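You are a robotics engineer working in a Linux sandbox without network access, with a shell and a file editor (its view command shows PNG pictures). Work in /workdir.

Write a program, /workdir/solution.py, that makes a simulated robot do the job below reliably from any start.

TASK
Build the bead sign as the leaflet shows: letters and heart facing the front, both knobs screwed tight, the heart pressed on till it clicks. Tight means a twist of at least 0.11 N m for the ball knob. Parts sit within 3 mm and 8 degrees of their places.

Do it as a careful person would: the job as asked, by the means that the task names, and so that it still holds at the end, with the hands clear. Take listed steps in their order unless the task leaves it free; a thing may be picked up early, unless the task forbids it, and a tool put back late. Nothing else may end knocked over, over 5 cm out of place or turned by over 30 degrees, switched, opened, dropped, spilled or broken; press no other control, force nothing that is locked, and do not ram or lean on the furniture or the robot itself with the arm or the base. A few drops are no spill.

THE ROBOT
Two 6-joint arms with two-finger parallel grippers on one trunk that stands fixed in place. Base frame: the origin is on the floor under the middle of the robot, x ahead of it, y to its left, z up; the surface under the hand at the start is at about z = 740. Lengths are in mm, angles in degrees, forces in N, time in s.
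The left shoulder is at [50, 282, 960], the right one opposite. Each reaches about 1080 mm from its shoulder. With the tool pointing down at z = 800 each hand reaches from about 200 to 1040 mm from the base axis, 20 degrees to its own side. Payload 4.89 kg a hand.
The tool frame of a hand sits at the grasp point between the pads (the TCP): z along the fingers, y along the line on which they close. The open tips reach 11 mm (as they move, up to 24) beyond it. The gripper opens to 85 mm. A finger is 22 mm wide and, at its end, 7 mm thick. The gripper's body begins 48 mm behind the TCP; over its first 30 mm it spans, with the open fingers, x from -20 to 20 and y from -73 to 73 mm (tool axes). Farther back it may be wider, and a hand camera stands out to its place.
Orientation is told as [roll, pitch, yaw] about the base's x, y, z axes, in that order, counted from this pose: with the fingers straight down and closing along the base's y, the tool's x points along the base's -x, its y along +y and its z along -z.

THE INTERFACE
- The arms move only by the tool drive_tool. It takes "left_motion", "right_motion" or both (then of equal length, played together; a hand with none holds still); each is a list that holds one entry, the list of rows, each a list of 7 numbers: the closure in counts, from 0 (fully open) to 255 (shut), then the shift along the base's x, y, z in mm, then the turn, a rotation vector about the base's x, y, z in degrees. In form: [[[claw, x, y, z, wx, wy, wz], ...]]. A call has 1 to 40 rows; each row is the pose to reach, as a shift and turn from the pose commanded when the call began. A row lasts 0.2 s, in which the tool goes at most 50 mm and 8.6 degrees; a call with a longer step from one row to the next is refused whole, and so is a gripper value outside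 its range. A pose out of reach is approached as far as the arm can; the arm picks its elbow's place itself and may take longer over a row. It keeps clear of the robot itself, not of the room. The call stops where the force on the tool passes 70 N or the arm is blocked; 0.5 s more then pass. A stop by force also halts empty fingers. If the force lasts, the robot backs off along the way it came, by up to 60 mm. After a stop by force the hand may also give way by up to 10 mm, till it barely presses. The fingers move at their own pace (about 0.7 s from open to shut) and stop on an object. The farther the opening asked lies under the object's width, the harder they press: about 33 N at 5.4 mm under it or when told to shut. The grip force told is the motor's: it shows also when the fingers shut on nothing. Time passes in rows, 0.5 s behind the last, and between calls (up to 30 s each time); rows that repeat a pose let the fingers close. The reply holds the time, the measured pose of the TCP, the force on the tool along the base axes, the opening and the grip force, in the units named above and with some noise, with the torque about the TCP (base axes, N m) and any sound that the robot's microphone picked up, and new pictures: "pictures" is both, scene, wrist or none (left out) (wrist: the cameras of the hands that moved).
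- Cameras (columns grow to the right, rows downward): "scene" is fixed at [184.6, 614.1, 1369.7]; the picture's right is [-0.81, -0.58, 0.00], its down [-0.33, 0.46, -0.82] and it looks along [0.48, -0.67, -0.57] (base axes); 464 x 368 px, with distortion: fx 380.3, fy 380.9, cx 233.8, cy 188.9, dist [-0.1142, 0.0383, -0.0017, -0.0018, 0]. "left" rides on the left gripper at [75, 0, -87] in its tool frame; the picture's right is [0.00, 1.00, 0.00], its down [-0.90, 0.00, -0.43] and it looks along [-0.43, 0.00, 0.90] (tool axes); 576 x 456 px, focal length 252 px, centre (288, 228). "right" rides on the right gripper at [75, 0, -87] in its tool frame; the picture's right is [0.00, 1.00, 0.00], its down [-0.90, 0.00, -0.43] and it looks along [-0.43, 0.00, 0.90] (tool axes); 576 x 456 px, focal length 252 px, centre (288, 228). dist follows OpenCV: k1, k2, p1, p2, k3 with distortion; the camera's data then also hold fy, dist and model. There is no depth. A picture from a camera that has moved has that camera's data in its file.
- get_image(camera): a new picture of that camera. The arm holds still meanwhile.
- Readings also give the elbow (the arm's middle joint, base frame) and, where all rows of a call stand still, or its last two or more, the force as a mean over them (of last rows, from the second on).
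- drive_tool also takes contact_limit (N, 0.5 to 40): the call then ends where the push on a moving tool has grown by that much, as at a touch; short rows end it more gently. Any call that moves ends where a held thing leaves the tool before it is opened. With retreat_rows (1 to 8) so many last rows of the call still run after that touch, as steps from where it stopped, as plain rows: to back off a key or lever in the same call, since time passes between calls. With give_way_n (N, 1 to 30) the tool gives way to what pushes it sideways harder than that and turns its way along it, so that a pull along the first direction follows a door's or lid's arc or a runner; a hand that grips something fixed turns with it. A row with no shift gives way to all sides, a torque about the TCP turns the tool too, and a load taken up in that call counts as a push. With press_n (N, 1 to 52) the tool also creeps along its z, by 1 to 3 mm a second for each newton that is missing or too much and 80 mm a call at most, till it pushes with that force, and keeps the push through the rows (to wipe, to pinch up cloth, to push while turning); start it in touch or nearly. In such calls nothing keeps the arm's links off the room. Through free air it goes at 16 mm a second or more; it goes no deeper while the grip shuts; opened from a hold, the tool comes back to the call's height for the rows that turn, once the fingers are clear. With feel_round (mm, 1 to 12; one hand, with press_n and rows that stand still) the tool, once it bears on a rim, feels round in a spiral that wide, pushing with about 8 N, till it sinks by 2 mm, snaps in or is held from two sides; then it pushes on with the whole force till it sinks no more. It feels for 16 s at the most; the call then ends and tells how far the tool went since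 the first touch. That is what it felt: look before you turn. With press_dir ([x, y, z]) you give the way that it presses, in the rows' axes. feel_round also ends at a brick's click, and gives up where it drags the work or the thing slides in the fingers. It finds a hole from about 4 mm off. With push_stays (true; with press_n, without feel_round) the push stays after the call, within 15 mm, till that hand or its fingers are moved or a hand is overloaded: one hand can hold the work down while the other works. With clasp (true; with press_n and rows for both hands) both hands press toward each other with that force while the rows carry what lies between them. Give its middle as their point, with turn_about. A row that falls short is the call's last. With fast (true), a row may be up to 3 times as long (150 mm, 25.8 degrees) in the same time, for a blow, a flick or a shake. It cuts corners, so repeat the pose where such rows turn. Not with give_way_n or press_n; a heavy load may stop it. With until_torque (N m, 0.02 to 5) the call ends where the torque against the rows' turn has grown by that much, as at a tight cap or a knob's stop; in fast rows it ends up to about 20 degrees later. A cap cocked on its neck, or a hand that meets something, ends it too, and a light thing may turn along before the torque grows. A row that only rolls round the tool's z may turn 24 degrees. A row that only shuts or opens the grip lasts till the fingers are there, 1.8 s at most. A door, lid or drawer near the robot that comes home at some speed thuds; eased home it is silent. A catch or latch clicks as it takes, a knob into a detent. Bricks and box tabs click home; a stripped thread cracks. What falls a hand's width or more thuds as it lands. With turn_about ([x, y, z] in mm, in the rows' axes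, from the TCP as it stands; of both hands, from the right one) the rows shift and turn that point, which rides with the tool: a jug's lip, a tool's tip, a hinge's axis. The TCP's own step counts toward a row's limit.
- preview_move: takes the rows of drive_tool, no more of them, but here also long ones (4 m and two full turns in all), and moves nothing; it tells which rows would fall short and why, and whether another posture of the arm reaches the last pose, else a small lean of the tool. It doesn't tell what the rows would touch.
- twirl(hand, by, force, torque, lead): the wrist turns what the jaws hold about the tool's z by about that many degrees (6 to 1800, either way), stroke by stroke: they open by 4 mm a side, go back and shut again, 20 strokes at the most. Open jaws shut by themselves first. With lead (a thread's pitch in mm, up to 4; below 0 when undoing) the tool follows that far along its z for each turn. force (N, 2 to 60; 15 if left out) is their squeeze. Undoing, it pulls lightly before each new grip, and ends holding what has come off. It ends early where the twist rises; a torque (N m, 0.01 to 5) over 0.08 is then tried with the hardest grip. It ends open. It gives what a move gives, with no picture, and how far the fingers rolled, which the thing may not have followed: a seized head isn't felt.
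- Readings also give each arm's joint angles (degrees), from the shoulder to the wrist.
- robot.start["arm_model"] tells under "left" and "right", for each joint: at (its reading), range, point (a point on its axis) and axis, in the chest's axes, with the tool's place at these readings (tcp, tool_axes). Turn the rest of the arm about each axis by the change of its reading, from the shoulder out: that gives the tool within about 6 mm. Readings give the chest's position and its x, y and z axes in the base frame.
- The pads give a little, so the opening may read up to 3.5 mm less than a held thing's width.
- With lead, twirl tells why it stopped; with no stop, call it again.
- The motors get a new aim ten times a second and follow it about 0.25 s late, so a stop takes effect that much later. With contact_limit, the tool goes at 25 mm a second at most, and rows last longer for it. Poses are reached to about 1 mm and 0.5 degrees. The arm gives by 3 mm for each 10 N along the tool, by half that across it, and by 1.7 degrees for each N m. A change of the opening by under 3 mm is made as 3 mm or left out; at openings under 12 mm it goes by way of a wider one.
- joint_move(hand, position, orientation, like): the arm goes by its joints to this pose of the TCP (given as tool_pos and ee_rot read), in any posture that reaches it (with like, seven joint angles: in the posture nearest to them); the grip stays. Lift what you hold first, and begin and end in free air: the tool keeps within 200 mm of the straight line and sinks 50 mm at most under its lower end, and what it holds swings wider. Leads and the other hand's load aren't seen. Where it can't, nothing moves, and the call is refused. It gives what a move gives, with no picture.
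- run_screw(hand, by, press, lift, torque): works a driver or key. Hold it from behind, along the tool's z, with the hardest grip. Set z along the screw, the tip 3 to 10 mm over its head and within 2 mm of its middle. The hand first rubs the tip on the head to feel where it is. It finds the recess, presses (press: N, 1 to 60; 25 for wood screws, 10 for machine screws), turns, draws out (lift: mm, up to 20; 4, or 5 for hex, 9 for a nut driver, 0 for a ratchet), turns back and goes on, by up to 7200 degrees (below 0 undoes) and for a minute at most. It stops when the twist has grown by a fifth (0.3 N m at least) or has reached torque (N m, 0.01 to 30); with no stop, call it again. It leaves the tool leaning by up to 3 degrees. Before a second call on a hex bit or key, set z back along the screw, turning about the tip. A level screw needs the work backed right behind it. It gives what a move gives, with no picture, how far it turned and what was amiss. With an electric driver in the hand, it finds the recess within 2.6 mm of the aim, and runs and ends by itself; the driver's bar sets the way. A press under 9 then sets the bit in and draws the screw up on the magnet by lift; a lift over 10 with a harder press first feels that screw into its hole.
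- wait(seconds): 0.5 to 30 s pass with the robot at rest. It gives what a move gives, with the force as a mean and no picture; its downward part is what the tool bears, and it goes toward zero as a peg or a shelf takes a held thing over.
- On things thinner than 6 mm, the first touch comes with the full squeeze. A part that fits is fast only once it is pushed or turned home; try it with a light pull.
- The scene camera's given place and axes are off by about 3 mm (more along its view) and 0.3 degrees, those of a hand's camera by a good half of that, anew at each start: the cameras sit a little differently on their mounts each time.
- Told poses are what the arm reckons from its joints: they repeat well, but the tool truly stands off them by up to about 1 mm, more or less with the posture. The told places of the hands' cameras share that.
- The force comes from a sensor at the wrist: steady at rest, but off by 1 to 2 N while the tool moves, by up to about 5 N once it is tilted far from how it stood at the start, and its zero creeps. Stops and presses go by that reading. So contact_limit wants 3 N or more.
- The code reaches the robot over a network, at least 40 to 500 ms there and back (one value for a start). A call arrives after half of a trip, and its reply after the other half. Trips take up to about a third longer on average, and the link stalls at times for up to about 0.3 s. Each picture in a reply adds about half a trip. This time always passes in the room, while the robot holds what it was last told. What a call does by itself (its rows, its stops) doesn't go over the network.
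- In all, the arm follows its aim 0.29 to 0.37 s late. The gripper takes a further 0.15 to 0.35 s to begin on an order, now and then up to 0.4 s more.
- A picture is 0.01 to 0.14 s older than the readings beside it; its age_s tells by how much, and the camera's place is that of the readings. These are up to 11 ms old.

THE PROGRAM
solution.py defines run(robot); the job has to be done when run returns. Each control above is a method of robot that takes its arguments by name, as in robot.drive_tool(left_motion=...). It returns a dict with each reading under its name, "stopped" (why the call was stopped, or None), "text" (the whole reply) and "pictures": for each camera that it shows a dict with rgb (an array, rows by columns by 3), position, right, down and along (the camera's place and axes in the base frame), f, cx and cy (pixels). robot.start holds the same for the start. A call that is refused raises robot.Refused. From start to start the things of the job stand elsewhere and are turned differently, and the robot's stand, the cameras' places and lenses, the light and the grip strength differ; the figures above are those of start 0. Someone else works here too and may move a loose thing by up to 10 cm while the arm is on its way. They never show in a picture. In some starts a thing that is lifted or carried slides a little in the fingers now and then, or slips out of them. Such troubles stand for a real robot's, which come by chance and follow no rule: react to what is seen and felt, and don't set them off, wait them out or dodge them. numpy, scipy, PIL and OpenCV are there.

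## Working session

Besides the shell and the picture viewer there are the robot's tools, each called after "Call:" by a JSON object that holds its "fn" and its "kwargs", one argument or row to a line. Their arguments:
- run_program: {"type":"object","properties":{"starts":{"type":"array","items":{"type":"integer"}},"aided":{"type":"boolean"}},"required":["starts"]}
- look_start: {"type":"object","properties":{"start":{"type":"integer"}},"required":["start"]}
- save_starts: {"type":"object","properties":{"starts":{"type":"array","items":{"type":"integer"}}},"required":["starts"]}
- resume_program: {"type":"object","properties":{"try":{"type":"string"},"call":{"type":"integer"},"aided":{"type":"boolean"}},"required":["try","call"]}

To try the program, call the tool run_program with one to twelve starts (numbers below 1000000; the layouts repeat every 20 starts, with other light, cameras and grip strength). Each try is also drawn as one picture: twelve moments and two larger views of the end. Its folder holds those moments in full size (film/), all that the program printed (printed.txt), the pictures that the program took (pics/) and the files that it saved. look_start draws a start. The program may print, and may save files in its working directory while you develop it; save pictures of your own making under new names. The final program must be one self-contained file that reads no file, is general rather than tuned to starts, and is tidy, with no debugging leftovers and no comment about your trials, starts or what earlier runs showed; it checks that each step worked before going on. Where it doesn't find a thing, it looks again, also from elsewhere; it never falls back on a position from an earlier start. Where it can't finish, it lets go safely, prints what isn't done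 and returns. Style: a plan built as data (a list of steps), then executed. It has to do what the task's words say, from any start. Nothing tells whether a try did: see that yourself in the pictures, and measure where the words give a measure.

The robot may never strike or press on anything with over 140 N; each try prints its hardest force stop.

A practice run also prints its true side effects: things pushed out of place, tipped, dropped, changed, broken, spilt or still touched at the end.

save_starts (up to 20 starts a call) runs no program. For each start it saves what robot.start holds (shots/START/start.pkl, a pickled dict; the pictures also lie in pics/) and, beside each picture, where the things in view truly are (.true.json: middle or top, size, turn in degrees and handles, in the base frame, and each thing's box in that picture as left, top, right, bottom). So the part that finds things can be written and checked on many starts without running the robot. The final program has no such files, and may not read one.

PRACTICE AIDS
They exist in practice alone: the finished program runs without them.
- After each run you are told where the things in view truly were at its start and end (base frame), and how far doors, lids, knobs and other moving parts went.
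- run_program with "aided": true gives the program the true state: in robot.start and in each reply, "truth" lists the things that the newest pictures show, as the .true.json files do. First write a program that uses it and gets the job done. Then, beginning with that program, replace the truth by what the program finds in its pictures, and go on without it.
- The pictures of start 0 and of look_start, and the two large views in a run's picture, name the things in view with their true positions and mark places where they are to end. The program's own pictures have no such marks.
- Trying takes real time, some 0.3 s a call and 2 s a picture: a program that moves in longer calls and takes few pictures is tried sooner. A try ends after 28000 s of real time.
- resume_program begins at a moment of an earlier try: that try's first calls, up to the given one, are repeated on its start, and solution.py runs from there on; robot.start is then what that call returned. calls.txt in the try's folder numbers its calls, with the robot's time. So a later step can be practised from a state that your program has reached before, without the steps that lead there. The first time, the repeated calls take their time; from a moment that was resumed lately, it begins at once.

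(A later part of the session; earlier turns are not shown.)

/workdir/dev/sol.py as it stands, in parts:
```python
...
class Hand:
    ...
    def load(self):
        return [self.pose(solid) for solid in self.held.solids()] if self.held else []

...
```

Call:
{"fn": "run_program", "kwargs": {
  "starts": [14,16,18],
  "aided": true
}}

```text
start 14: the program ran to its end; ended at 879 s after 410 calls; force stops 0; side effects: ls block2 on the floor; picture: runs/024_start14/film.png
truly, at the start (base frame, mm): sign base middle [667.0, -88.0, 814.0], turned -98.0 degrees; red sign bead middle [582.0, -294.0, 751.0], turned -91.0 degrees; beige sign bead middle [767.0, -349.0, 751.0], turned 24.0 degrees; beige sign bead middle [782.0, -286.0, 751.0], turned -103.0 degrees; red sign bead middle [693.0, -302.0, 751.0], turned 79.0 degrees; pink sign bead middle [675.0, -433.0, 751.0], turned 43.0 degrees; white sign bead middle [629.0, -326.0, 751.0], turned -96.0 degrees; white sign bead middle [681.0, -379.0, 751.0], turned -75.0 degrees; pink sign bead middle [575.0, -341.0, 751.0], turned -87.0 degrees; red letter block middle [480.0, -35.0, 761.0], turned 84.0 degrees; white letter block middle [692.0, 157.0, 761.0], turned 94.0 degrees; pink letter block middle [680.0, 238.0, 761.0], turned 99.0 degrees; grey letter block middle [548.0, 257.0, 761.0], turned -137.0 degrees; top rail middle [504.0, -278.0, 754.0], turned 91.0 degrees; ball knob middle [833.0, -217.0, 754.0], turned -122.0 degrees; ball knob middle [757.0, -433.0, 754.0], turned -112.0 degrees
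truly, at the end (base frame, mm): sign base middle [667.0, -88.0, 814.0], turned -98.0 degrees; red sign bead middle [653.0, -186.0, 789.0], turned 44.0 degrees; beige sign bead middle [662.0, -121.0, 789.0], turned 66.0 degrees; pink sign bead middle [675.0, -433.0, 751.0], turned 43.0 degrees; white sign bead middle [629.0, -326.0, 751.0], turned -96.0 degrees; white sign bead middle [681.0, -379.0, 751.0], turned -75.0 degrees; pink sign bead middle [575.0, -341.0, 751.0], turned -87.0 degrees; red letter block middle [680.0, 11.0, 821.0], turned -98.0 degrees; white letter block middle [671.0, -55.0, 821.0], turned -98.0 degrees; pink letter block middle [289.0, 194.0, 21.0], turned 110.0 degrees; grey letter block middle [548.0, 257.0, 761.0], turned -137.0 degrees; top rail middle [504.0, -278.0, 754.0], turned 91.0 degrees; ball knob middle [833.0, -217.0, 754.0], turned -122.0 degrees; ball knob middle [757.0, -433.0, 754.0], turned -112.0 degrees; heart topper middle [822.0, 277.0, 750.0], turned -122.0 degrees; red silk rose middle [511.0, 485.0, 760.0], turned 145.0 degrees
Setback: TEST drop O block
Setback: TEST drop V block
Setback: no V block is to be seen
Setback: no V block is to be seen
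Setback: no V block is to be seen
Setback: no V block is to be seen
Not done: thread V block; thread E block; thread pink bead; thread white bead; thread white bead; thread pink bead; thread rail; screw on knob; screw on knob; set on heart; press home heart; clear hands
calls 410 clock 879.1 cpu 78 taps 6

start 16: the program ran to its end; ended at 1846 s after 775 calls; force stops 3, the hardest at 90 N; side effects: none; picture: runs/024_start16/film.png
truly, at the start (base frame, mm): sign base middle [656.0, 25.0, 814.0], turned 95.0 degrees; red sign bead middle [469.0, -150.0, 751.0], turned -83.0 degrees; beige sign bead middle [743.0, -387.0, 751.0], turned -112.0 degrees; beige sign bead middle [716.0, -238.0, 751.0], turned 92.0 degrees; red sign bead middle [523.0, -213.0, 751.0], turned 60.0 degrees; pink sign bead middle [580.0, -350.0, 751.0], turned -114.0 degrees; white sign bead middle [596.0, -219.0, 751.0], turned -119.0 degrees; white sign bead middle [682.0, -289.0, 751.0], turned -104.0 degrees; pink sign bead middle [661.0, -354.0, 751.0], turned 52.0 degrees; red letter block middle [789.0, -6.0, 761.0], turned -73.0 degrees; white letter block middle [780.0, 330.0, 761.0], turned -89.0 degrees; pink letter block middle [644.0, 381.0, 761.0], turned -23.0 degrees; grey letter block middle [723.0, 247.0, 761.0], turned -104.0 degrees; top rail middle [516.0, 3.0, 754.0], turned -113.0 degrees; ball knob middle [674.0, -171.0, 754.0], turned 42.0 degrees; ball knob middle [841.0, -316.0, 754.0], turned -91.0 degrees
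truly, at the end (base frame, mm): sign base middle [655.0, 24.0, 814.0], turned 95.0 degrees; beige sign bead middle [653.0, 57.0, 789.0], turned -18.0 degrees; red sign bead middle [647.0, 123.0, 789.0], turned 95.0 degrees; pink sign bead middle [647.0, 122.0, 854.0], turned -19.0 degrees; red letter block middle [664.0, -74.0, 821.0], turned 95.0 degrees; white letter block middle [658.0, -9.0, 821.0], turned -85.0 degrees; pink letter block middle [653.0, 57.0, 821.0], turned 95.0 degrees; grey letter block middle [647.0, 123.0, 821.0], turned 95.0 degrees; top rail middle [656.0, 24.0, 879.0], turned -85.0 degrees; ball knob middle [647.0, 123.0, 893.0], turned 15.0 degrees; ball knob middle [664.0, -74.0, 893.0], turned -12.0 degrees; heart topper middle [662.0, 205.0, 750.0], turned 89.0 degrees; red silk rose middle [511.0, 535.0, 760.0], turned 145.0 degrees; pink silk rose middle [591.0, 535.0, 760.0], turned -27.0 degrees
Setback: TEST drop O block
Setback: TEST drop V block
Setback: TEST drop E block
Setback: TEST drop rail
Setback: TEST drop knob
Setback: TEST drop knob
solution.py:1743: UserWarning: Gimbal lock detected. Setting third angle to zero since it is not possible to uniquely determine all angles.
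  L(' ', name, show(self, a, r) if show else '')
Setback: TEST drop heart
Setback: the left arm fell short
Setback: the left arm was stopped: stopped in row 15 (left hand): the force on the tool passed its limit at 78 N (the readings are from after the stop); the commanded pose is now the measured one
Setback: the left arm was stopped: stopped in row 15 (left hand): the force on the tool passed its limit at 90 N (the readings are from after the stop); the commanded pose is now the measured one
Setback: the left arm was stopped: stopped in row 15 (left hand): the force on the tool passed its limit at 79 N (the readings are from after the stop); the commanded pose is now the measured one
Not done: set on heart; press home heart; clear hands
calls 775 clock 1845.8 cpu 114 taps 28

start 18: the program ran to its end; ended at 1313 s after 597 calls; force stops 0; side effects: ls rail is still touched; picture: runs/024_start18/film.png
truly, at the start (base frame, mm): sign base middle [647.0, -104.0, 814.0], turned -83.0 degrees; red sign bead middle [516.0, -285.0, 751.0], turned -84.0 degrees; beige sign bead middle [624.0, -516.0, 751.0], turned -86.0 degrees; beige sign bead middle [669.0, -289.0, 751.0], turned -83.0 degrees; red sign bead middle [599.0, -398.0, 751.0], turned -103.0 degrees; pink sign bead middle [545.0, -472.0, 751.0], turned -74.0 degrees; white sign bead middle [577.0, -300.0, 751.0], turned -105.0 degrees; white sign bead middle [824.0, -400.0, 751.0], turned 114.0 degrees; pink sign bead middle [544.0, -366.0, 751.0], turned -139.0 degrees; red letter block middle [527.0, 115.0, 761.0], turned -126.0 degrees; white letter block middle [759.0, -57.0, 761.0], turned -107.0 degrees; pink letter block middle [790.0, 249.0, 761.0], turned 80.0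 degrees; grey letter block middle [690.0, 225.0, 761.0], turned -145.0 degrees; top rail middle [507.0, -94.0, 754.0], turned 110.0 degrees; ball knob middle [778.0, -249.0, 754.0], turned -84.0 degrees; ball knob middle [769.0, -336.0, 754.0], turned -68.0 degrees
truly, at the end (base frame, mm): sign base middle [647.0, -105.0, 814.0], turned -83.0 degrees; red sign bead middle [633.0, -7.0, 789.0], turned 16.0 degrees; red sign bead middle [659.0, -203.0, 789.0], turned 13.0 degrees; pink sign bead middle [659.0, -203.0, 853.0], turned 53.0 degrees; white sign bead middle [643.0, -72.0, 853.0], turned -8.0 degrees; white sign bead middle [651.0, -138.0, 853.0], turned -134.0 degrees; pink sign bead middle [634.0, -7.0, 853.0], turned -26.0 degrees; red letter block middle [635.0, -6.0, 821.0], turned -83.0 degrees; white letter block middle [642.0, -71.0, 821.0], turned -82.0 degrees; pink letter block middle [651.0, -138.0, 821.0], turned -83.0 degrees; grey letter block middle [660.0, -203.0, 821.0], turned -83.0 degrees; top rail middle [339.0, 335.0, 1045.0], turned 180.0 degrees; ball knob middle [778.0, -249.0, 754.0], turned -84.0 degrees; ball knob middle [769.0, -336.0, 754.0], turned -68.0 degrees; heart topper middle [557.0, 238.0, 750.0], turned 136.0 degrees
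Setback: TEST drop O block
Setback: TEST drop V block
Setback: TEST drop E block
Setback: TEST drop rail
Setback: the rail would not go on
Setback: the left arm has no way there
Setback: the rail would not go on
Setback: the left arm has no way there
Not done: thread rail; screw on knob; screw on knob; set on heart; press home heart; clear hands
calls 597 clock 1313.4 cpu 67 taps 47
```

```bash
cd /workdir; sed -n '/TEST drop heart/,$p' runs/024_start16/log.txt | grep -vE "^   (view|fit)" | cut -c1-175 | sed -n '5,42p'; python3 - <<'E'
import pickle,glob
for r,names in (('024_start16',('white letter block',)),('024_start18',('top rail',))):
    fs=sorted(glob.glob(f'/workdir/runs/{r}/v*.pkl'))
    print([ [(t['yaw'],t['tilt']) for t in pickle.load(open(f,'rb'))['truth'] if t['name'] in names] for f in fs[-14::2]])
E
```

```text
  look  /0
   #727 t1752 drive l n11  p[ 655.6   23.9 1060.3] r[-0.1 10.3 -0.2] F[-0.1 -0.8 -0.4] Tz0.010 w85.3 
   #728 t1753 drive l n2 {'pictures': 'wrist'} p[ 655.5   24.2 1060.4] r[-0.2 10.3 -0.2] F[ 0.1 -1.1 -0.8] Tz0.000 w85.3 
  look  /0
== step 19 set_on (Seat(kind='heart', x=0, z=139.0, tip=153.0, yaw=90),) call 728 t1753
   #729 t1757 drive l n14  p[ 340.   339.3 1059.4] r[-0.2  0.  -0.2] F[ 0.5 -1.   0.1] Tz0.010 w85.3 
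   #730 t1759 drive r n3  p[ 340.1 -339.2 1059.5] r[ 0.   0.  -0.2] F[-0.1  0.  -0.2] Tz0.010 w85.3 
   #731 t1761 drive r n9  p[ 540.1 -259.9 1060. ] r[-0.1 10.1 -0.2] F[-1.  -0.1 -0.4] Tz-0.010 w85.3 
   #732 t1762 drive r n2 {'pictures': 'wrist'} p[ 540.1 -260.  1060. ] r[-0.1 10.1 -0.2] F[-1.  -0.2  0. ] Tz0.000 w85.3 
  look  /0
   #733 t1765 drive r n8  p[ 759.8 -260.3 1059.4] r[-0.1 10.1 -0.2] F[-1.4  0.  -0.7] Tz0.020 w85.3 
   #734 t1766 drive r n2 {'pictures': 'wrist'} p[ 759.7 -260.3 1059.6] r[-0.1 10.1 -0.2] F[-1.3 -0.3 -0.8] Tz0.000 w85.3 
  look  /0
   #735 t1769 drive r n8  p[ 759.4  -60.2 1060.1] r[-0.1 10.1 -0.2] F[-1.5 -0.3 -0.1] Tz-0.010 w85.3 
   #736 t1770 drive r n2 {'pictures': 'wrist'} p[ 759.3  -60.2 1060.1] r[-0.1 10.1 -0.2] F[-1.3 -0.6  0. ] Tz-0.020 w85.3 
  look  /0
   #737 t1773 drive r n7  p[ 580.1  -40.3 1060.4] r[ 0.  10.  -0.2] F[-0.3 -0.3 -0.7] Tz0.000 w85.3 
   #738 t1774 drive r n2 {'pictures': 'wrist'} p[ 580.2  -40.2 1060.3] r[-0.1 10.1 -0.2] F[-0.5 -0.1 -0.6] Tz0.000 w85.3 
  look  /0
   #739 t1777 drive r n12  p[ 340.  -339.6 1060. ] r[0.  0.  0.1] F[-1.3 -0.2 -0.9] Tz-0.010 w85.3 
   #740 t1780 drive l n10  p[ 559.6  200.1 1059.2] r[ 0.   9.9 -0.1] F[-0.2 -1.3 -0.1] Tz-0.010 w85.3 
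   #741 t1781 drive l n2 {'pictures': 'wrist'} p[ 559.5  200.  1059.3] r[ 0.   9.9 -0.1] F[ 0.  -1.3 -0.1] Tz-0.010 w85.3 
  look heart /1
  choose heart [648.1 204.1 748. ] r[-180.    81.5   -0.1] cost 169.1 left pick [636.6 204.1 764.2] r[ -0.  -50.   -0.1] direct True
   #742 t1784 drive l n3  p[ 559.5  200.  1059.3] r[ 0.   9.9 -0.1] F[ 0.1 -1.  -0.1] Tz0.010 w68.5 
   #744 t1788 drive l n19  p[590.7 204.8 802.7] r[ -0.1 -50.   -0.1] F[-0.7 -0.5  1.8] Tz0.010 w68.5 
   #745 t1789 drive l n2 {'pictures': 'wrist'} p[590.8 204.8 802.9] r[ -0.1 -50.   -0.1] F[-0.8 -0.7  1.8] Tz0.030 w68.5 
  look heart /1
  choose heart [648.5 205.1 747.7] r[180.   81.5  -0.7] cost 144.3 left pick [648.5 205.1 763.2] r[ 0.   0.  -0.7] direct False
   #747 t1795 drive l n16  p[651.2 204.7 845.6] r[-5.3 -1.8 -1.2] F[-6.2  5.  47.9] Tz-0.270 w74.1 
!! SETBACK the left arm fell short
   #748 t1797 drive l n5  p[648.2 204.8 958.1] r[-0.1 -0.1 -0.7] F[-0.5 -0.9  0.1] Tz0.020 w68.5 
!! SETBACK the left arm fell short
   #749 t1798 drive l n3  p[648.3 204.8 957.8] r[-0.1  0.  -0.7] F[-0.8 -0.8  0. ] Tz0.020 w85.3 
   #750 t1799 drive l n2 {'pictures': 'wrist'} p[648.3 204.8 957.8] r[-0.1  0.  -0.7] F[-0.4 -0.7 -0.1] Tz0.020 w85.3 
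  look heart /1
   #752 t1803 drive l n11  p[ 655.7   24.7 1059.6] r[0.1 9.9 0.3] F[ 0.4 -0.6 -0.2] Tz0.010 w85.3 
   #753 t1804 drive l n2 {'pictures': 'wrist'} p[ 655.7   24.5 1059.4] r[0.  9.9 0.3] F[ 0.6 -1.1 -0.1] Tz-0.010 w85.3 
[[(-85.0, 180)], [(-85.0, 180)], [(-85.0, 180)], [(-85.0, 180)], [(-85.0, 180)], [(-85.0, 180)], [(-85.0, 180)]]
[[(110.0, 0)], [(98.0, 137)], [(98.0, 137)], [(98.0, 137)], [(98.0, 137)], [(98.0, 137)], [(180.0, 131)]]
```

```bash
cd /workdir; sed -n '/TEST drop rail/,$p' runs/024_start18/log.txt | grep -E "choose|TRUE|fit\[sight|TAP|!!|SLID" | cut -c1-150 | awk '/TAP/{printf "%s%s:%s ",$3,$4,$NF; next}{print}' | cut -c1-420 | head -24
```

```text
!! SETBACK TEST drop rail
  choose rail [706.8 239.7 747.2] r[ 0.  -0.  98.1] cost 1.4 left pick [706.8 239.7 765.8] r[  0.    0.  -81.9] direct True
  choose rail [707.  240.1 747. ] r[-0.  -0.  98.1] cost 1.2 left pick [707.  240.1 765.8] r[  0.    0.  -81.9] direct True
  choose rail [706.5 239.5 748.1] r[-0.  -0.  98.1] cost 0.6 left pick [706.5 239.5 766.4] r[  0.    0.  -81.9] direct True
   TRUE held rail d[0.1, -5.3, 3.0] tilt 131 yaw 97.0 w31.5
   fit[sight_load] rail v89 ag 0.83 d[0.4, -1.08, -0.05] w[0.0, 0.23, 0.02] -> [ 601.2 -110.2  919.1] r[  0.    0.4 -82.7]
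   fit[sight_base] base v89 ag 0.69 d[0.0, -0.52, -0.05] w[-0.02, 0.0, 0.21] -> [ 646.6 -104.8  740. ] r[ -0.    0.  -82.6]
[647.4:4.5 [646.7:3.7 [647.1:3.9 [647.7:4.5 [647.8:4.7 [647.1:3.9 [647.4:4.2 [647.8:4.4 [647.6:4.4 [647.2:3.6 [647.5:4.3 [647.2:3.9 [647.8:4.4 [647.9:4.6 !! SETBACK the rail would not go on
!! SETBACK the left arm has no way there
   TRUE held rail d[0.0, -3.7, 3.4] tilt 132 yaw 98.0 w31.5
   fit[sight_load] rail v91 ag 0.75 d[0.17, -0.05, -0.16] w[0.02, 0.24, -0.08] -> [ 601.6 -110.3  919.5] r[  0.1   0.3 -82.2]
   fit[sight_base] base v91 ag 0.76 d[-0.13, -0.06, -0.06] w[-0.03, -0.03, -0.05] -> [ 646.5 -104.7  739.9] r[ -0.   -0.  -82.7]
[647.6:4.3 [646.8:3.2 [647.3:3.7 [647.7:4.2 [646.9:3.3 [647.1:3.6 [647.2:3.6 [646.6:3.0 [647.5:3.9 [648.4:5.1 [648.7:5.3 [649.:5.5 [648.6:5.4 [648.7:5.2 !! SETBACK the rail would not go on
!! SETBACK the left arm has no way there
!! SETBACK the left arm has no way there
```

```bash
cd /workdir; ls; wc -l src/*; cat dev/build.py
```

```text
dev
pics
runs
shots
solution.py
src
start0
v
  692 src/a_vision.py
  285 src/b_hand.py
  690 src/c_job.py
 1667 total
"""build.py final | build.py [last=N] [run=DIR step=I] [extra=file]"""
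import sys,glob,base64,zlib
a=dict(x.split('=') for x in sys.argv[1:] if '=' in x)
s=''.join(open(f).read() for f in sorted(glob.glob('/workdir/src/?_*.py')))
if 'final' not in sys.argv:
    first,state,call=0,None,0
    if 'run' in a:
        first=int(a['step']); f=sorted(glob.glob(f"/workdir/runs/{a['run']}/state_{first:02d}_*.pkl"),key=lambda f:int(f[:-4].split('_')[-1]))[0]
        call=int(f[:-4].split('_')[-1]); state=base64.b64encode(zlib.compress(open(f,'rb').read())).decode(); print('resume',a['run'],'at call',call)
    if 'extra' in a: s+=open(a['extra']).read()
    s+=f"\n_FIRST,_LAST,_STATE,_CALL={first},{a.get('last')},{state!r},{call}\n"+open('/workdir/dev/hooks.py').read()
else:
    open('/workdir/solution.py','w').write(s)
open('/workdir/solution.py','w').write(s); open('/workdir/dev/sol.py','w').write(''.join(open(f).read() for f in sorted(glob.glob('/workdir/src/?_*.py'))))
compile(s,'solution.py','exec'); print('ok',s.count('\n'))
```

```bash
cd /workdir; cat src/b_hand.py
```

```text
# ---------------------------------------------------------------- free space

CELL = 3.0
GRID_X, GRID_Y = np.arange(150, 1200, CELL), np.arange(-900, 750, CELL)
LEVELS = np.array([0.0, 12, 25, 40, 60, 80, 100, 125, 150, 180, 220, 270])


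class Room:
    """Heights of all that isn't part of the kit. Space counts as taken until the table is seen through it."""

    def __init__(self):
        self.cells = np.dstack(np.meshgrid(GRID_X, GRID_Y, [TABLE], indexing="ij"))
        self.height = np.full(self.cells.shape[:2], np.inf)

    def carve(self, view, kit):
        for hue, region in (("table", True), ("blue", self.cells[..., 1] > 0)):
            bare = cv2.morphologyEx((view.hues == HUE_INDEX[hue]).astype(np.uint8), cv2.MORPH_OPEN, np.ones((5, 5)))
            _, labels, stats, _ = cv2.connectedComponentsWithStats(bare)
            bare = (bare > 0) & (stats[labels, cv2.CC_STAT_AREA] > 1500)
            bare = (bare | (cv2.dilate(view.paint(kit), np.ones((11, 11))) > 0)) & (view.margin > 3)
            for level in LEVELS:
                todo = (self.height > level) & region
                clear = view.lookup(bare, view.project(self.cells[todo] + level * UP))
                self.height[todo] = np.where(clear, level, self.height[todo])

    def heights(self):
        """Nothing stands before the table, and what is tall on it (the leaflet) leans away."""
        free, x = self.height == 0, GRID_X[:, None]
        last_free = np.maximum.accumulate(np.where(free, x, -np.inf), axis=0)
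        before = np.isinf(last_free) & free.any(axis=0) & (x < 550)
        return np.where(before, 0.0, np.minimum(self.height, 70 + 2.2 * (x - last_free)))


class Space:
    """For each level, the distance to the nearest thing that rises above it; below zero inside one."""

    def __init__(self, room, solids=()):
        tops = np.zeros(room.height.shape, np.float32)
        for solid in sorted(solids, key=lambda solid: solid[:, 2].max()):
            corners = np.round((solid[:, 1::-1] - (GRID_Y[0], GRID_X[0])) / CELL * 8).astype(np.int32)
            cv2.fillConvexPoly(tops, cv2.convexHull(corners), float(solid[:, 2].max() - TABLE), shift=3)
        tops = np.maximum(tops, room.heights())
        masks = [(tops > level).astype(np.uint8) for level in LEVELS]
        self.distance = CELL * np.array([cv2.distanceTransform(1 - mask, cv2.DIST_L2, 5)
                                         - cv2.distanceTransform(mask, cv2.DIST_L2, 5) for mask in masks])

    def gaps(self, centres, radii):
        level = np.searchsorted(LEVELS, centres[:, 2] - radii - TABLE - 8, side="right") - 1
        i = np.clip(np.round((centres[:, 0] - GRID_X[0]) / CELL), 0, len(GRID_X) - 1).astype(int)
        j = np.clip(np.round((centres[:, 1] - GRID_Y[0]) / CELL), 0, len(GRID_Y) - 1).astype(int)
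        return self.distance[np.maximum(level, 0), i, j] - radii


# ---------------------------------------------------------------- the arms

DOWN = np.diag([-1.0, 1.0, -1.0])
UPPER_ARM, FOREARM, ARM_OFFSET, WRIST_LINK, HAND_LENGTH = 425.0, 392.0, 134.0, 100.0, 242.0
FULL_REACH, FULL_ROLL, FULL_FOLD, WIDE = 810.0, 166.0, 0.76, 85.0


class Setback(Exception):
    """Something went otherwise than meant."""


def facing(yaw, pitch=0.0, roll=0.0):
    return Rotation.from_euler("xyz", [roll, pitch, yaw], degrees=True).as_matrix() @ DOWN


def lean(tool):
    return angle_between(tool.R[:, 2], -UP)


def apart(a, b):
    """Distance and angle between two poses."""
    return np.linalg.norm(a.p - b.p), np.linalg.norm(turn_vector(a.R @ b.R.T))


@functools.cache
def gripper_balls(opening):
    """Balls (x, y, z, radius) that fill the fingers, and others for the body and the camera."""
    tip, half = tip_reach(opening), opening / 2
    fingers = [(x, side * (half + radius), tip - back, radius) for side in (-1, 1) for x in (-7.5, 0, 7.5)
               for back, radius in ((3.5, 3.5), (15, 6), (33, 7))]
    body = [(x, side * y, z, 12) for side in (-1, 1) for x in (-6, 6)
            for y, z in ((half + 4, tip - 54), (half + 22, tip - 56), (half / 3 + 45, -80))]
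    body += [(0, 0, -72, 22), (0, 0, -105, 38), (0, 0, -160, 42), (72, -14, -104, 22), (72, 14, -104, 22)]
    return np.array(fingers, float), np.array(body, float)


class Hand:
    """One arm with its gripper and camera."""

    def __init__(self, robot, side):
        self.robot, self.side = robot, side
        self.outward = 1 if side == "left" else -1
        self.shoulder = np.array([60.0, 420.0 * self.outward, 960.0])
        self.home = Pose([340, 340 * self.outward, 1060], facing(0))
        self.other_arm = self.skeleton(self.home) * (1, -1, 1)      # where it waits
        self.barred = []    # poses that turned out to be out of reach
        self.camera = Camera()
        self.held = None    # the part in the fingers, with its pose in the tool frame
        self.heard = ""
        self.note(robot.start)
        self.aim, self.opening = self.pose, round(self.width)

    def note(self, reply):
        roll, pitch, yaw = reply[f"{self.side}_ee_rot"]
        self.pose = Pose(reply[f"{self.side}_tool_pos"], facing(yaw, pitch, roll))
        self.width = reply[f"{self.side}_gripper_width"]
        self.force = np.array(reply[f"{self.side}_contact_force"])
        self.heard += str(reply.get("heard") or "")

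    def load(self):
        return [self.pose(solid) for solid in self.held.solids()] if self.held else []

    # ---- what the arm can do

    def heading(self, tool):
        offset = tool.p - HAND_LENGTH * tool.R[:, 2] - self.shoulder
        aside = math.asin(min(ARM_OFFSET / math.hypot(*offset[:2]), 1.0))
        return bearing(offset) + self.outward * math.degrees(aside)

    def posture(self, tool):
        """Points along the wrist and forearm, the arm's stretch, the last joint's angle,
        and how far the hand folds back toward the forearm."""
        heading = math.radians(self.heading(tool))
        across = np.array([-math.sin(heading), math.cos(heading), 0.0])
        link = unit(np.cross(across, tool.R[:, 2]))
        wrist = tool.p - HAND_LENGTH * tool.R[:, 2]
        corner = wrist + WRIST_LINK * link
        end = corner + self.outward * ARM_OFFSET * across
        stretch = np.linalg.norm(end - self.shoulder)
        along = (end - self.shoulder) / stretch
        foot = min((stretch ** 2 + UPPER_ARM ** 2 - FOREARM ** 2) / (2 * stretch), UPPER_ARM)
        elbow = self.shoulder + foot * along + math.sqrt(UPPER_ARM ** 2 - foot ** 2) * np.cross(along, across)
        points = np.array([wrist, corner, *np.linspace(end, elbow, 4)])
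        return points, stretch, bearing(link @ tool.R), self.outward * across @ tool.R[:, 2]

    def skeleton(self, tool):
        return np.vstack([self.posture(tool)[0], tool([(0, 0, 0), (0, 0, -80), (0, 0, -160), (60, 0, -100)])])

    def crowding(self, tool, opening, space):
        """Grows as the arm or its load nears an obstacle; about 10 at a touch."""
        fingers, body = gripper_balls(opening)
        skeleton = self.skeleton(tool)
        groups = [(tool(fingers[:, :3]), fingers[:, 3], 9), (tool(body[:, :3]), body[:, 3], 16),
                  (skeleton[:6], 55.0, 25)]
        to_other_arm = cdist(skeleton, self.other_arm).min() - 165
        if to_other_arm < 0 or min((centres[:, 2] - radii).min() for centres, radii, _ in groups) < TABLE + 1:
            return math.inf
        if self.held:
            groups.append(((tool @ self.held.pose)(self.held.shape.probes), 0.0, 12))
        gaps = [space.gaps(centres, radii).min() / wanted for centres, radii, wanted in groups]
        return sum(10 * max(1 - gap, 0) ** 2 for gap in [*gaps, to_other_arm / 45])

    def strain(self, tool, opening, space):
        """How awkward a pose is; infinite out of reach."""
        _, stretch, roll, fold = self.posture(tool)
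        if not 260 < stretch < FULL_REACH or abs(roll) > FULL_ROLL or fold > FULL_FOLD or lean(tool) > 80:
            return math.inf
        if any(np.less(apart(tool, pose), (90, 20)).all() for pose in self.barred):
            return math.inf
        return (self.crowding(tool, opening, space) + (max(stretch - 740, 0) / 50) ** 2 + (roll / 130) ** 2
                + (max(fold - 0.6, 0) / 0.1) ** 2)

    def effort(self, tool):
        """A small cost for being far from a pose."""
        distance, angle = apart(self.aim, tool)
        return distance / 1000 + min(angle, 60) / 150

    def within_reach(self, tool):
        while self.posture(tool)[1] > FULL_REACH - 4:
            tool = tool.shifted(4 * unit((self.shoulder - tool.p) * (1, 1, 0)))
        return tool

    def route(self, stops, step, swing=6.0):
        """Poses along straight legs between stops, never turning through the last joint's limit."""
        def angles(pose):
            roll, pitch, yaw = Rotation.from_matrix(pose.R @ DOWN).as_euler("xyz", degrees=True)
            heading = self.heading(pose)
            return np.array([heading + wrap(yaw - heading), pitch, roll])

        poses = []
        for start, end in zip(stops, stops[1:]):
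            first, last = angles(start), angles(end)
            count = math.ceil(max(np.linalg.norm(end.p - start.p) / step, np.linalg.norm(last - first) / swing))
            poses += [Pose(start.p + (end.p - start.p) * k / count, facing(*(first + (last - first) * k / count)))
                      for k in range(1, count + 1)]
        return poses or [stops[-1]]

    # ---- moving

    def motion(self, poses):
        rows, last = [], np.zeros(3)
        for pose in poses:
            short = turn_vector(pose.R @ self.aim.R.T)
            last = min((short, short - 360 * unit(short)), key=lambda vector: np.linalg.norm(vector - last))
            rows.append([float(v) for v in (255 * (1 - self.opening / WIDE), *(pose.p - self.aim.p), *last)])
        return {f"{self.side}_motion": [rows]}

    def reaches(self, stops):
        poses = self.route([self.aim, *stops], 120, 25)
        return "fall short" not in self.robot.preview_move(**self.motion(poses))["text"]

    def drive(self, poses, **options):
        """One call. Keeps track of the commanded pose, and notices a lost load."""
        reply = self.robot.drive_tool(**self.motion(poses), **options)
        self.note(reply)
        aim = poses[-1]
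        if reply["stopped"]:
            aim = min(self.route([self.aim, *poses], 0.3, 0.3), key=lambda pose: sum(apart(pose, self.pose)))
        distance, angle = apart(self.pose, aim)
        trust = 1.0 if distance > 1.5 or angle > 1.0 else 0.15
        self.aim = Pose(aim.p + trust * (self.pose.p - aim.p), turn(trust * turn_vector(self.pose.R @ aim.R.T)) @ aim.R)
        if self.held and (self.width < self.held.shape.width / 3 or "left the tool" in (reply["stopped"] or "")):
            kind, self.held = self.held.kind, None
            raise Setback(f"the {kind} slipped out of the fingers")
        return reply

    def move(self, *stops, step=35.0):
        poses = self.route([self.aim, *stops], step)
        for first in range(0, len(poses), 20):
            chunk = poses[first:first + 20]
            reply = self.drive(chunk + chunk[-1:])
            if reply["stopped"]:
                raise Setback(f"the {self.side} arm was stopped: {reply['stopped']}")
            if np.greater(apart(self.pose, chunk[-1]), (10, 6)).any():
                raise Setback(f"the {self.side} arm fell short")

    def feel(self, goal, limit, step=4.0):
        """Goes straight toward a pose until something pushes back; tells whether it did."""
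        poses = self.route([self.aim, goal], max(step, apart(self.aim, goal)[0] / 38))
        return bool(self.drive(poses, contact_limit=limit)["stopped"])

    def travel(self, goal, space):
        """Goes up, across and down to a pose by the least crowded of a few ways."""
        start, ways = self.aim, []
        for rise, back in itertools.product((0, 40, 80, 120, 170, 230), (0, 90, 180)):
            z = max(start.p[2], goal.p[2]) + rise
            if rise and z > 1130:
                break
            first, last = (self.within_reach(pose.shifted((z - pose.p[2]) * UP)) for pose in (start, goal))
            across = self.route([first, last], 20)
            stops = [first, across[len(across) // 2].shifted([-back, 0, 0]), last, goal]
            poses = self.route([start, *stops[:3]], 20, 12)[1:] or [last]
            ways.append(((rise + back) / 60 + max(self.crowding(pose, self.opening, space) for pose in poses), stops))
        ways.sort(key=lambda way: way[0])
        for cost, stops in ways[:5]:
            if cost < ways[0][0] + 5 and self.reaches(stops):
                return self.move(*stops)
        self.barred.append(goal)
        raise Setback(f"the {self.side} arm has no way there")

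    def overfly(self, goal):
        """Goes straight up to the height of a pose that is above everything, then across."""
        self.rise(max(goal.p[2] - self.aim.p[2], 0), goal)

    def rise(self, height, *onward):
        self.move(self.within_reach(self.aim.shifted(height * UP)), *onward)

    def set_fingers(self, opening):
        if opening != self.opening:
            self.opening = opening
            self.drive([self.aim] * 3)

    def release(self):
        width, self.held = self.width, None
        self.set_fingers(min(round(width + 12), WIDE))

    def twirl(self, by, torque):
        """Turns a knob along its thread; returns how far, and why it stopped."""
        self.held = None
        reply = self.robot.twirl(hand=self.side, by=by, torque=torque, lead=math.copysign(THREAD_PITCH, by))
        self.note(reply)
        self.aim, self.opening = self.pose, round(self.width)
        return abs(reply.get("fingers rolled", 0.0)), reply["stopped"] or ""

    def clicked(self):
        return "snap" in self.heard or "click" in self.heard

    def picture(self):
        reply = self.drive([self.aim] * 2, pictures="wrist")
        return View(reply["pictures"][self.side], self.pose.p, self.width, self.camera)
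```

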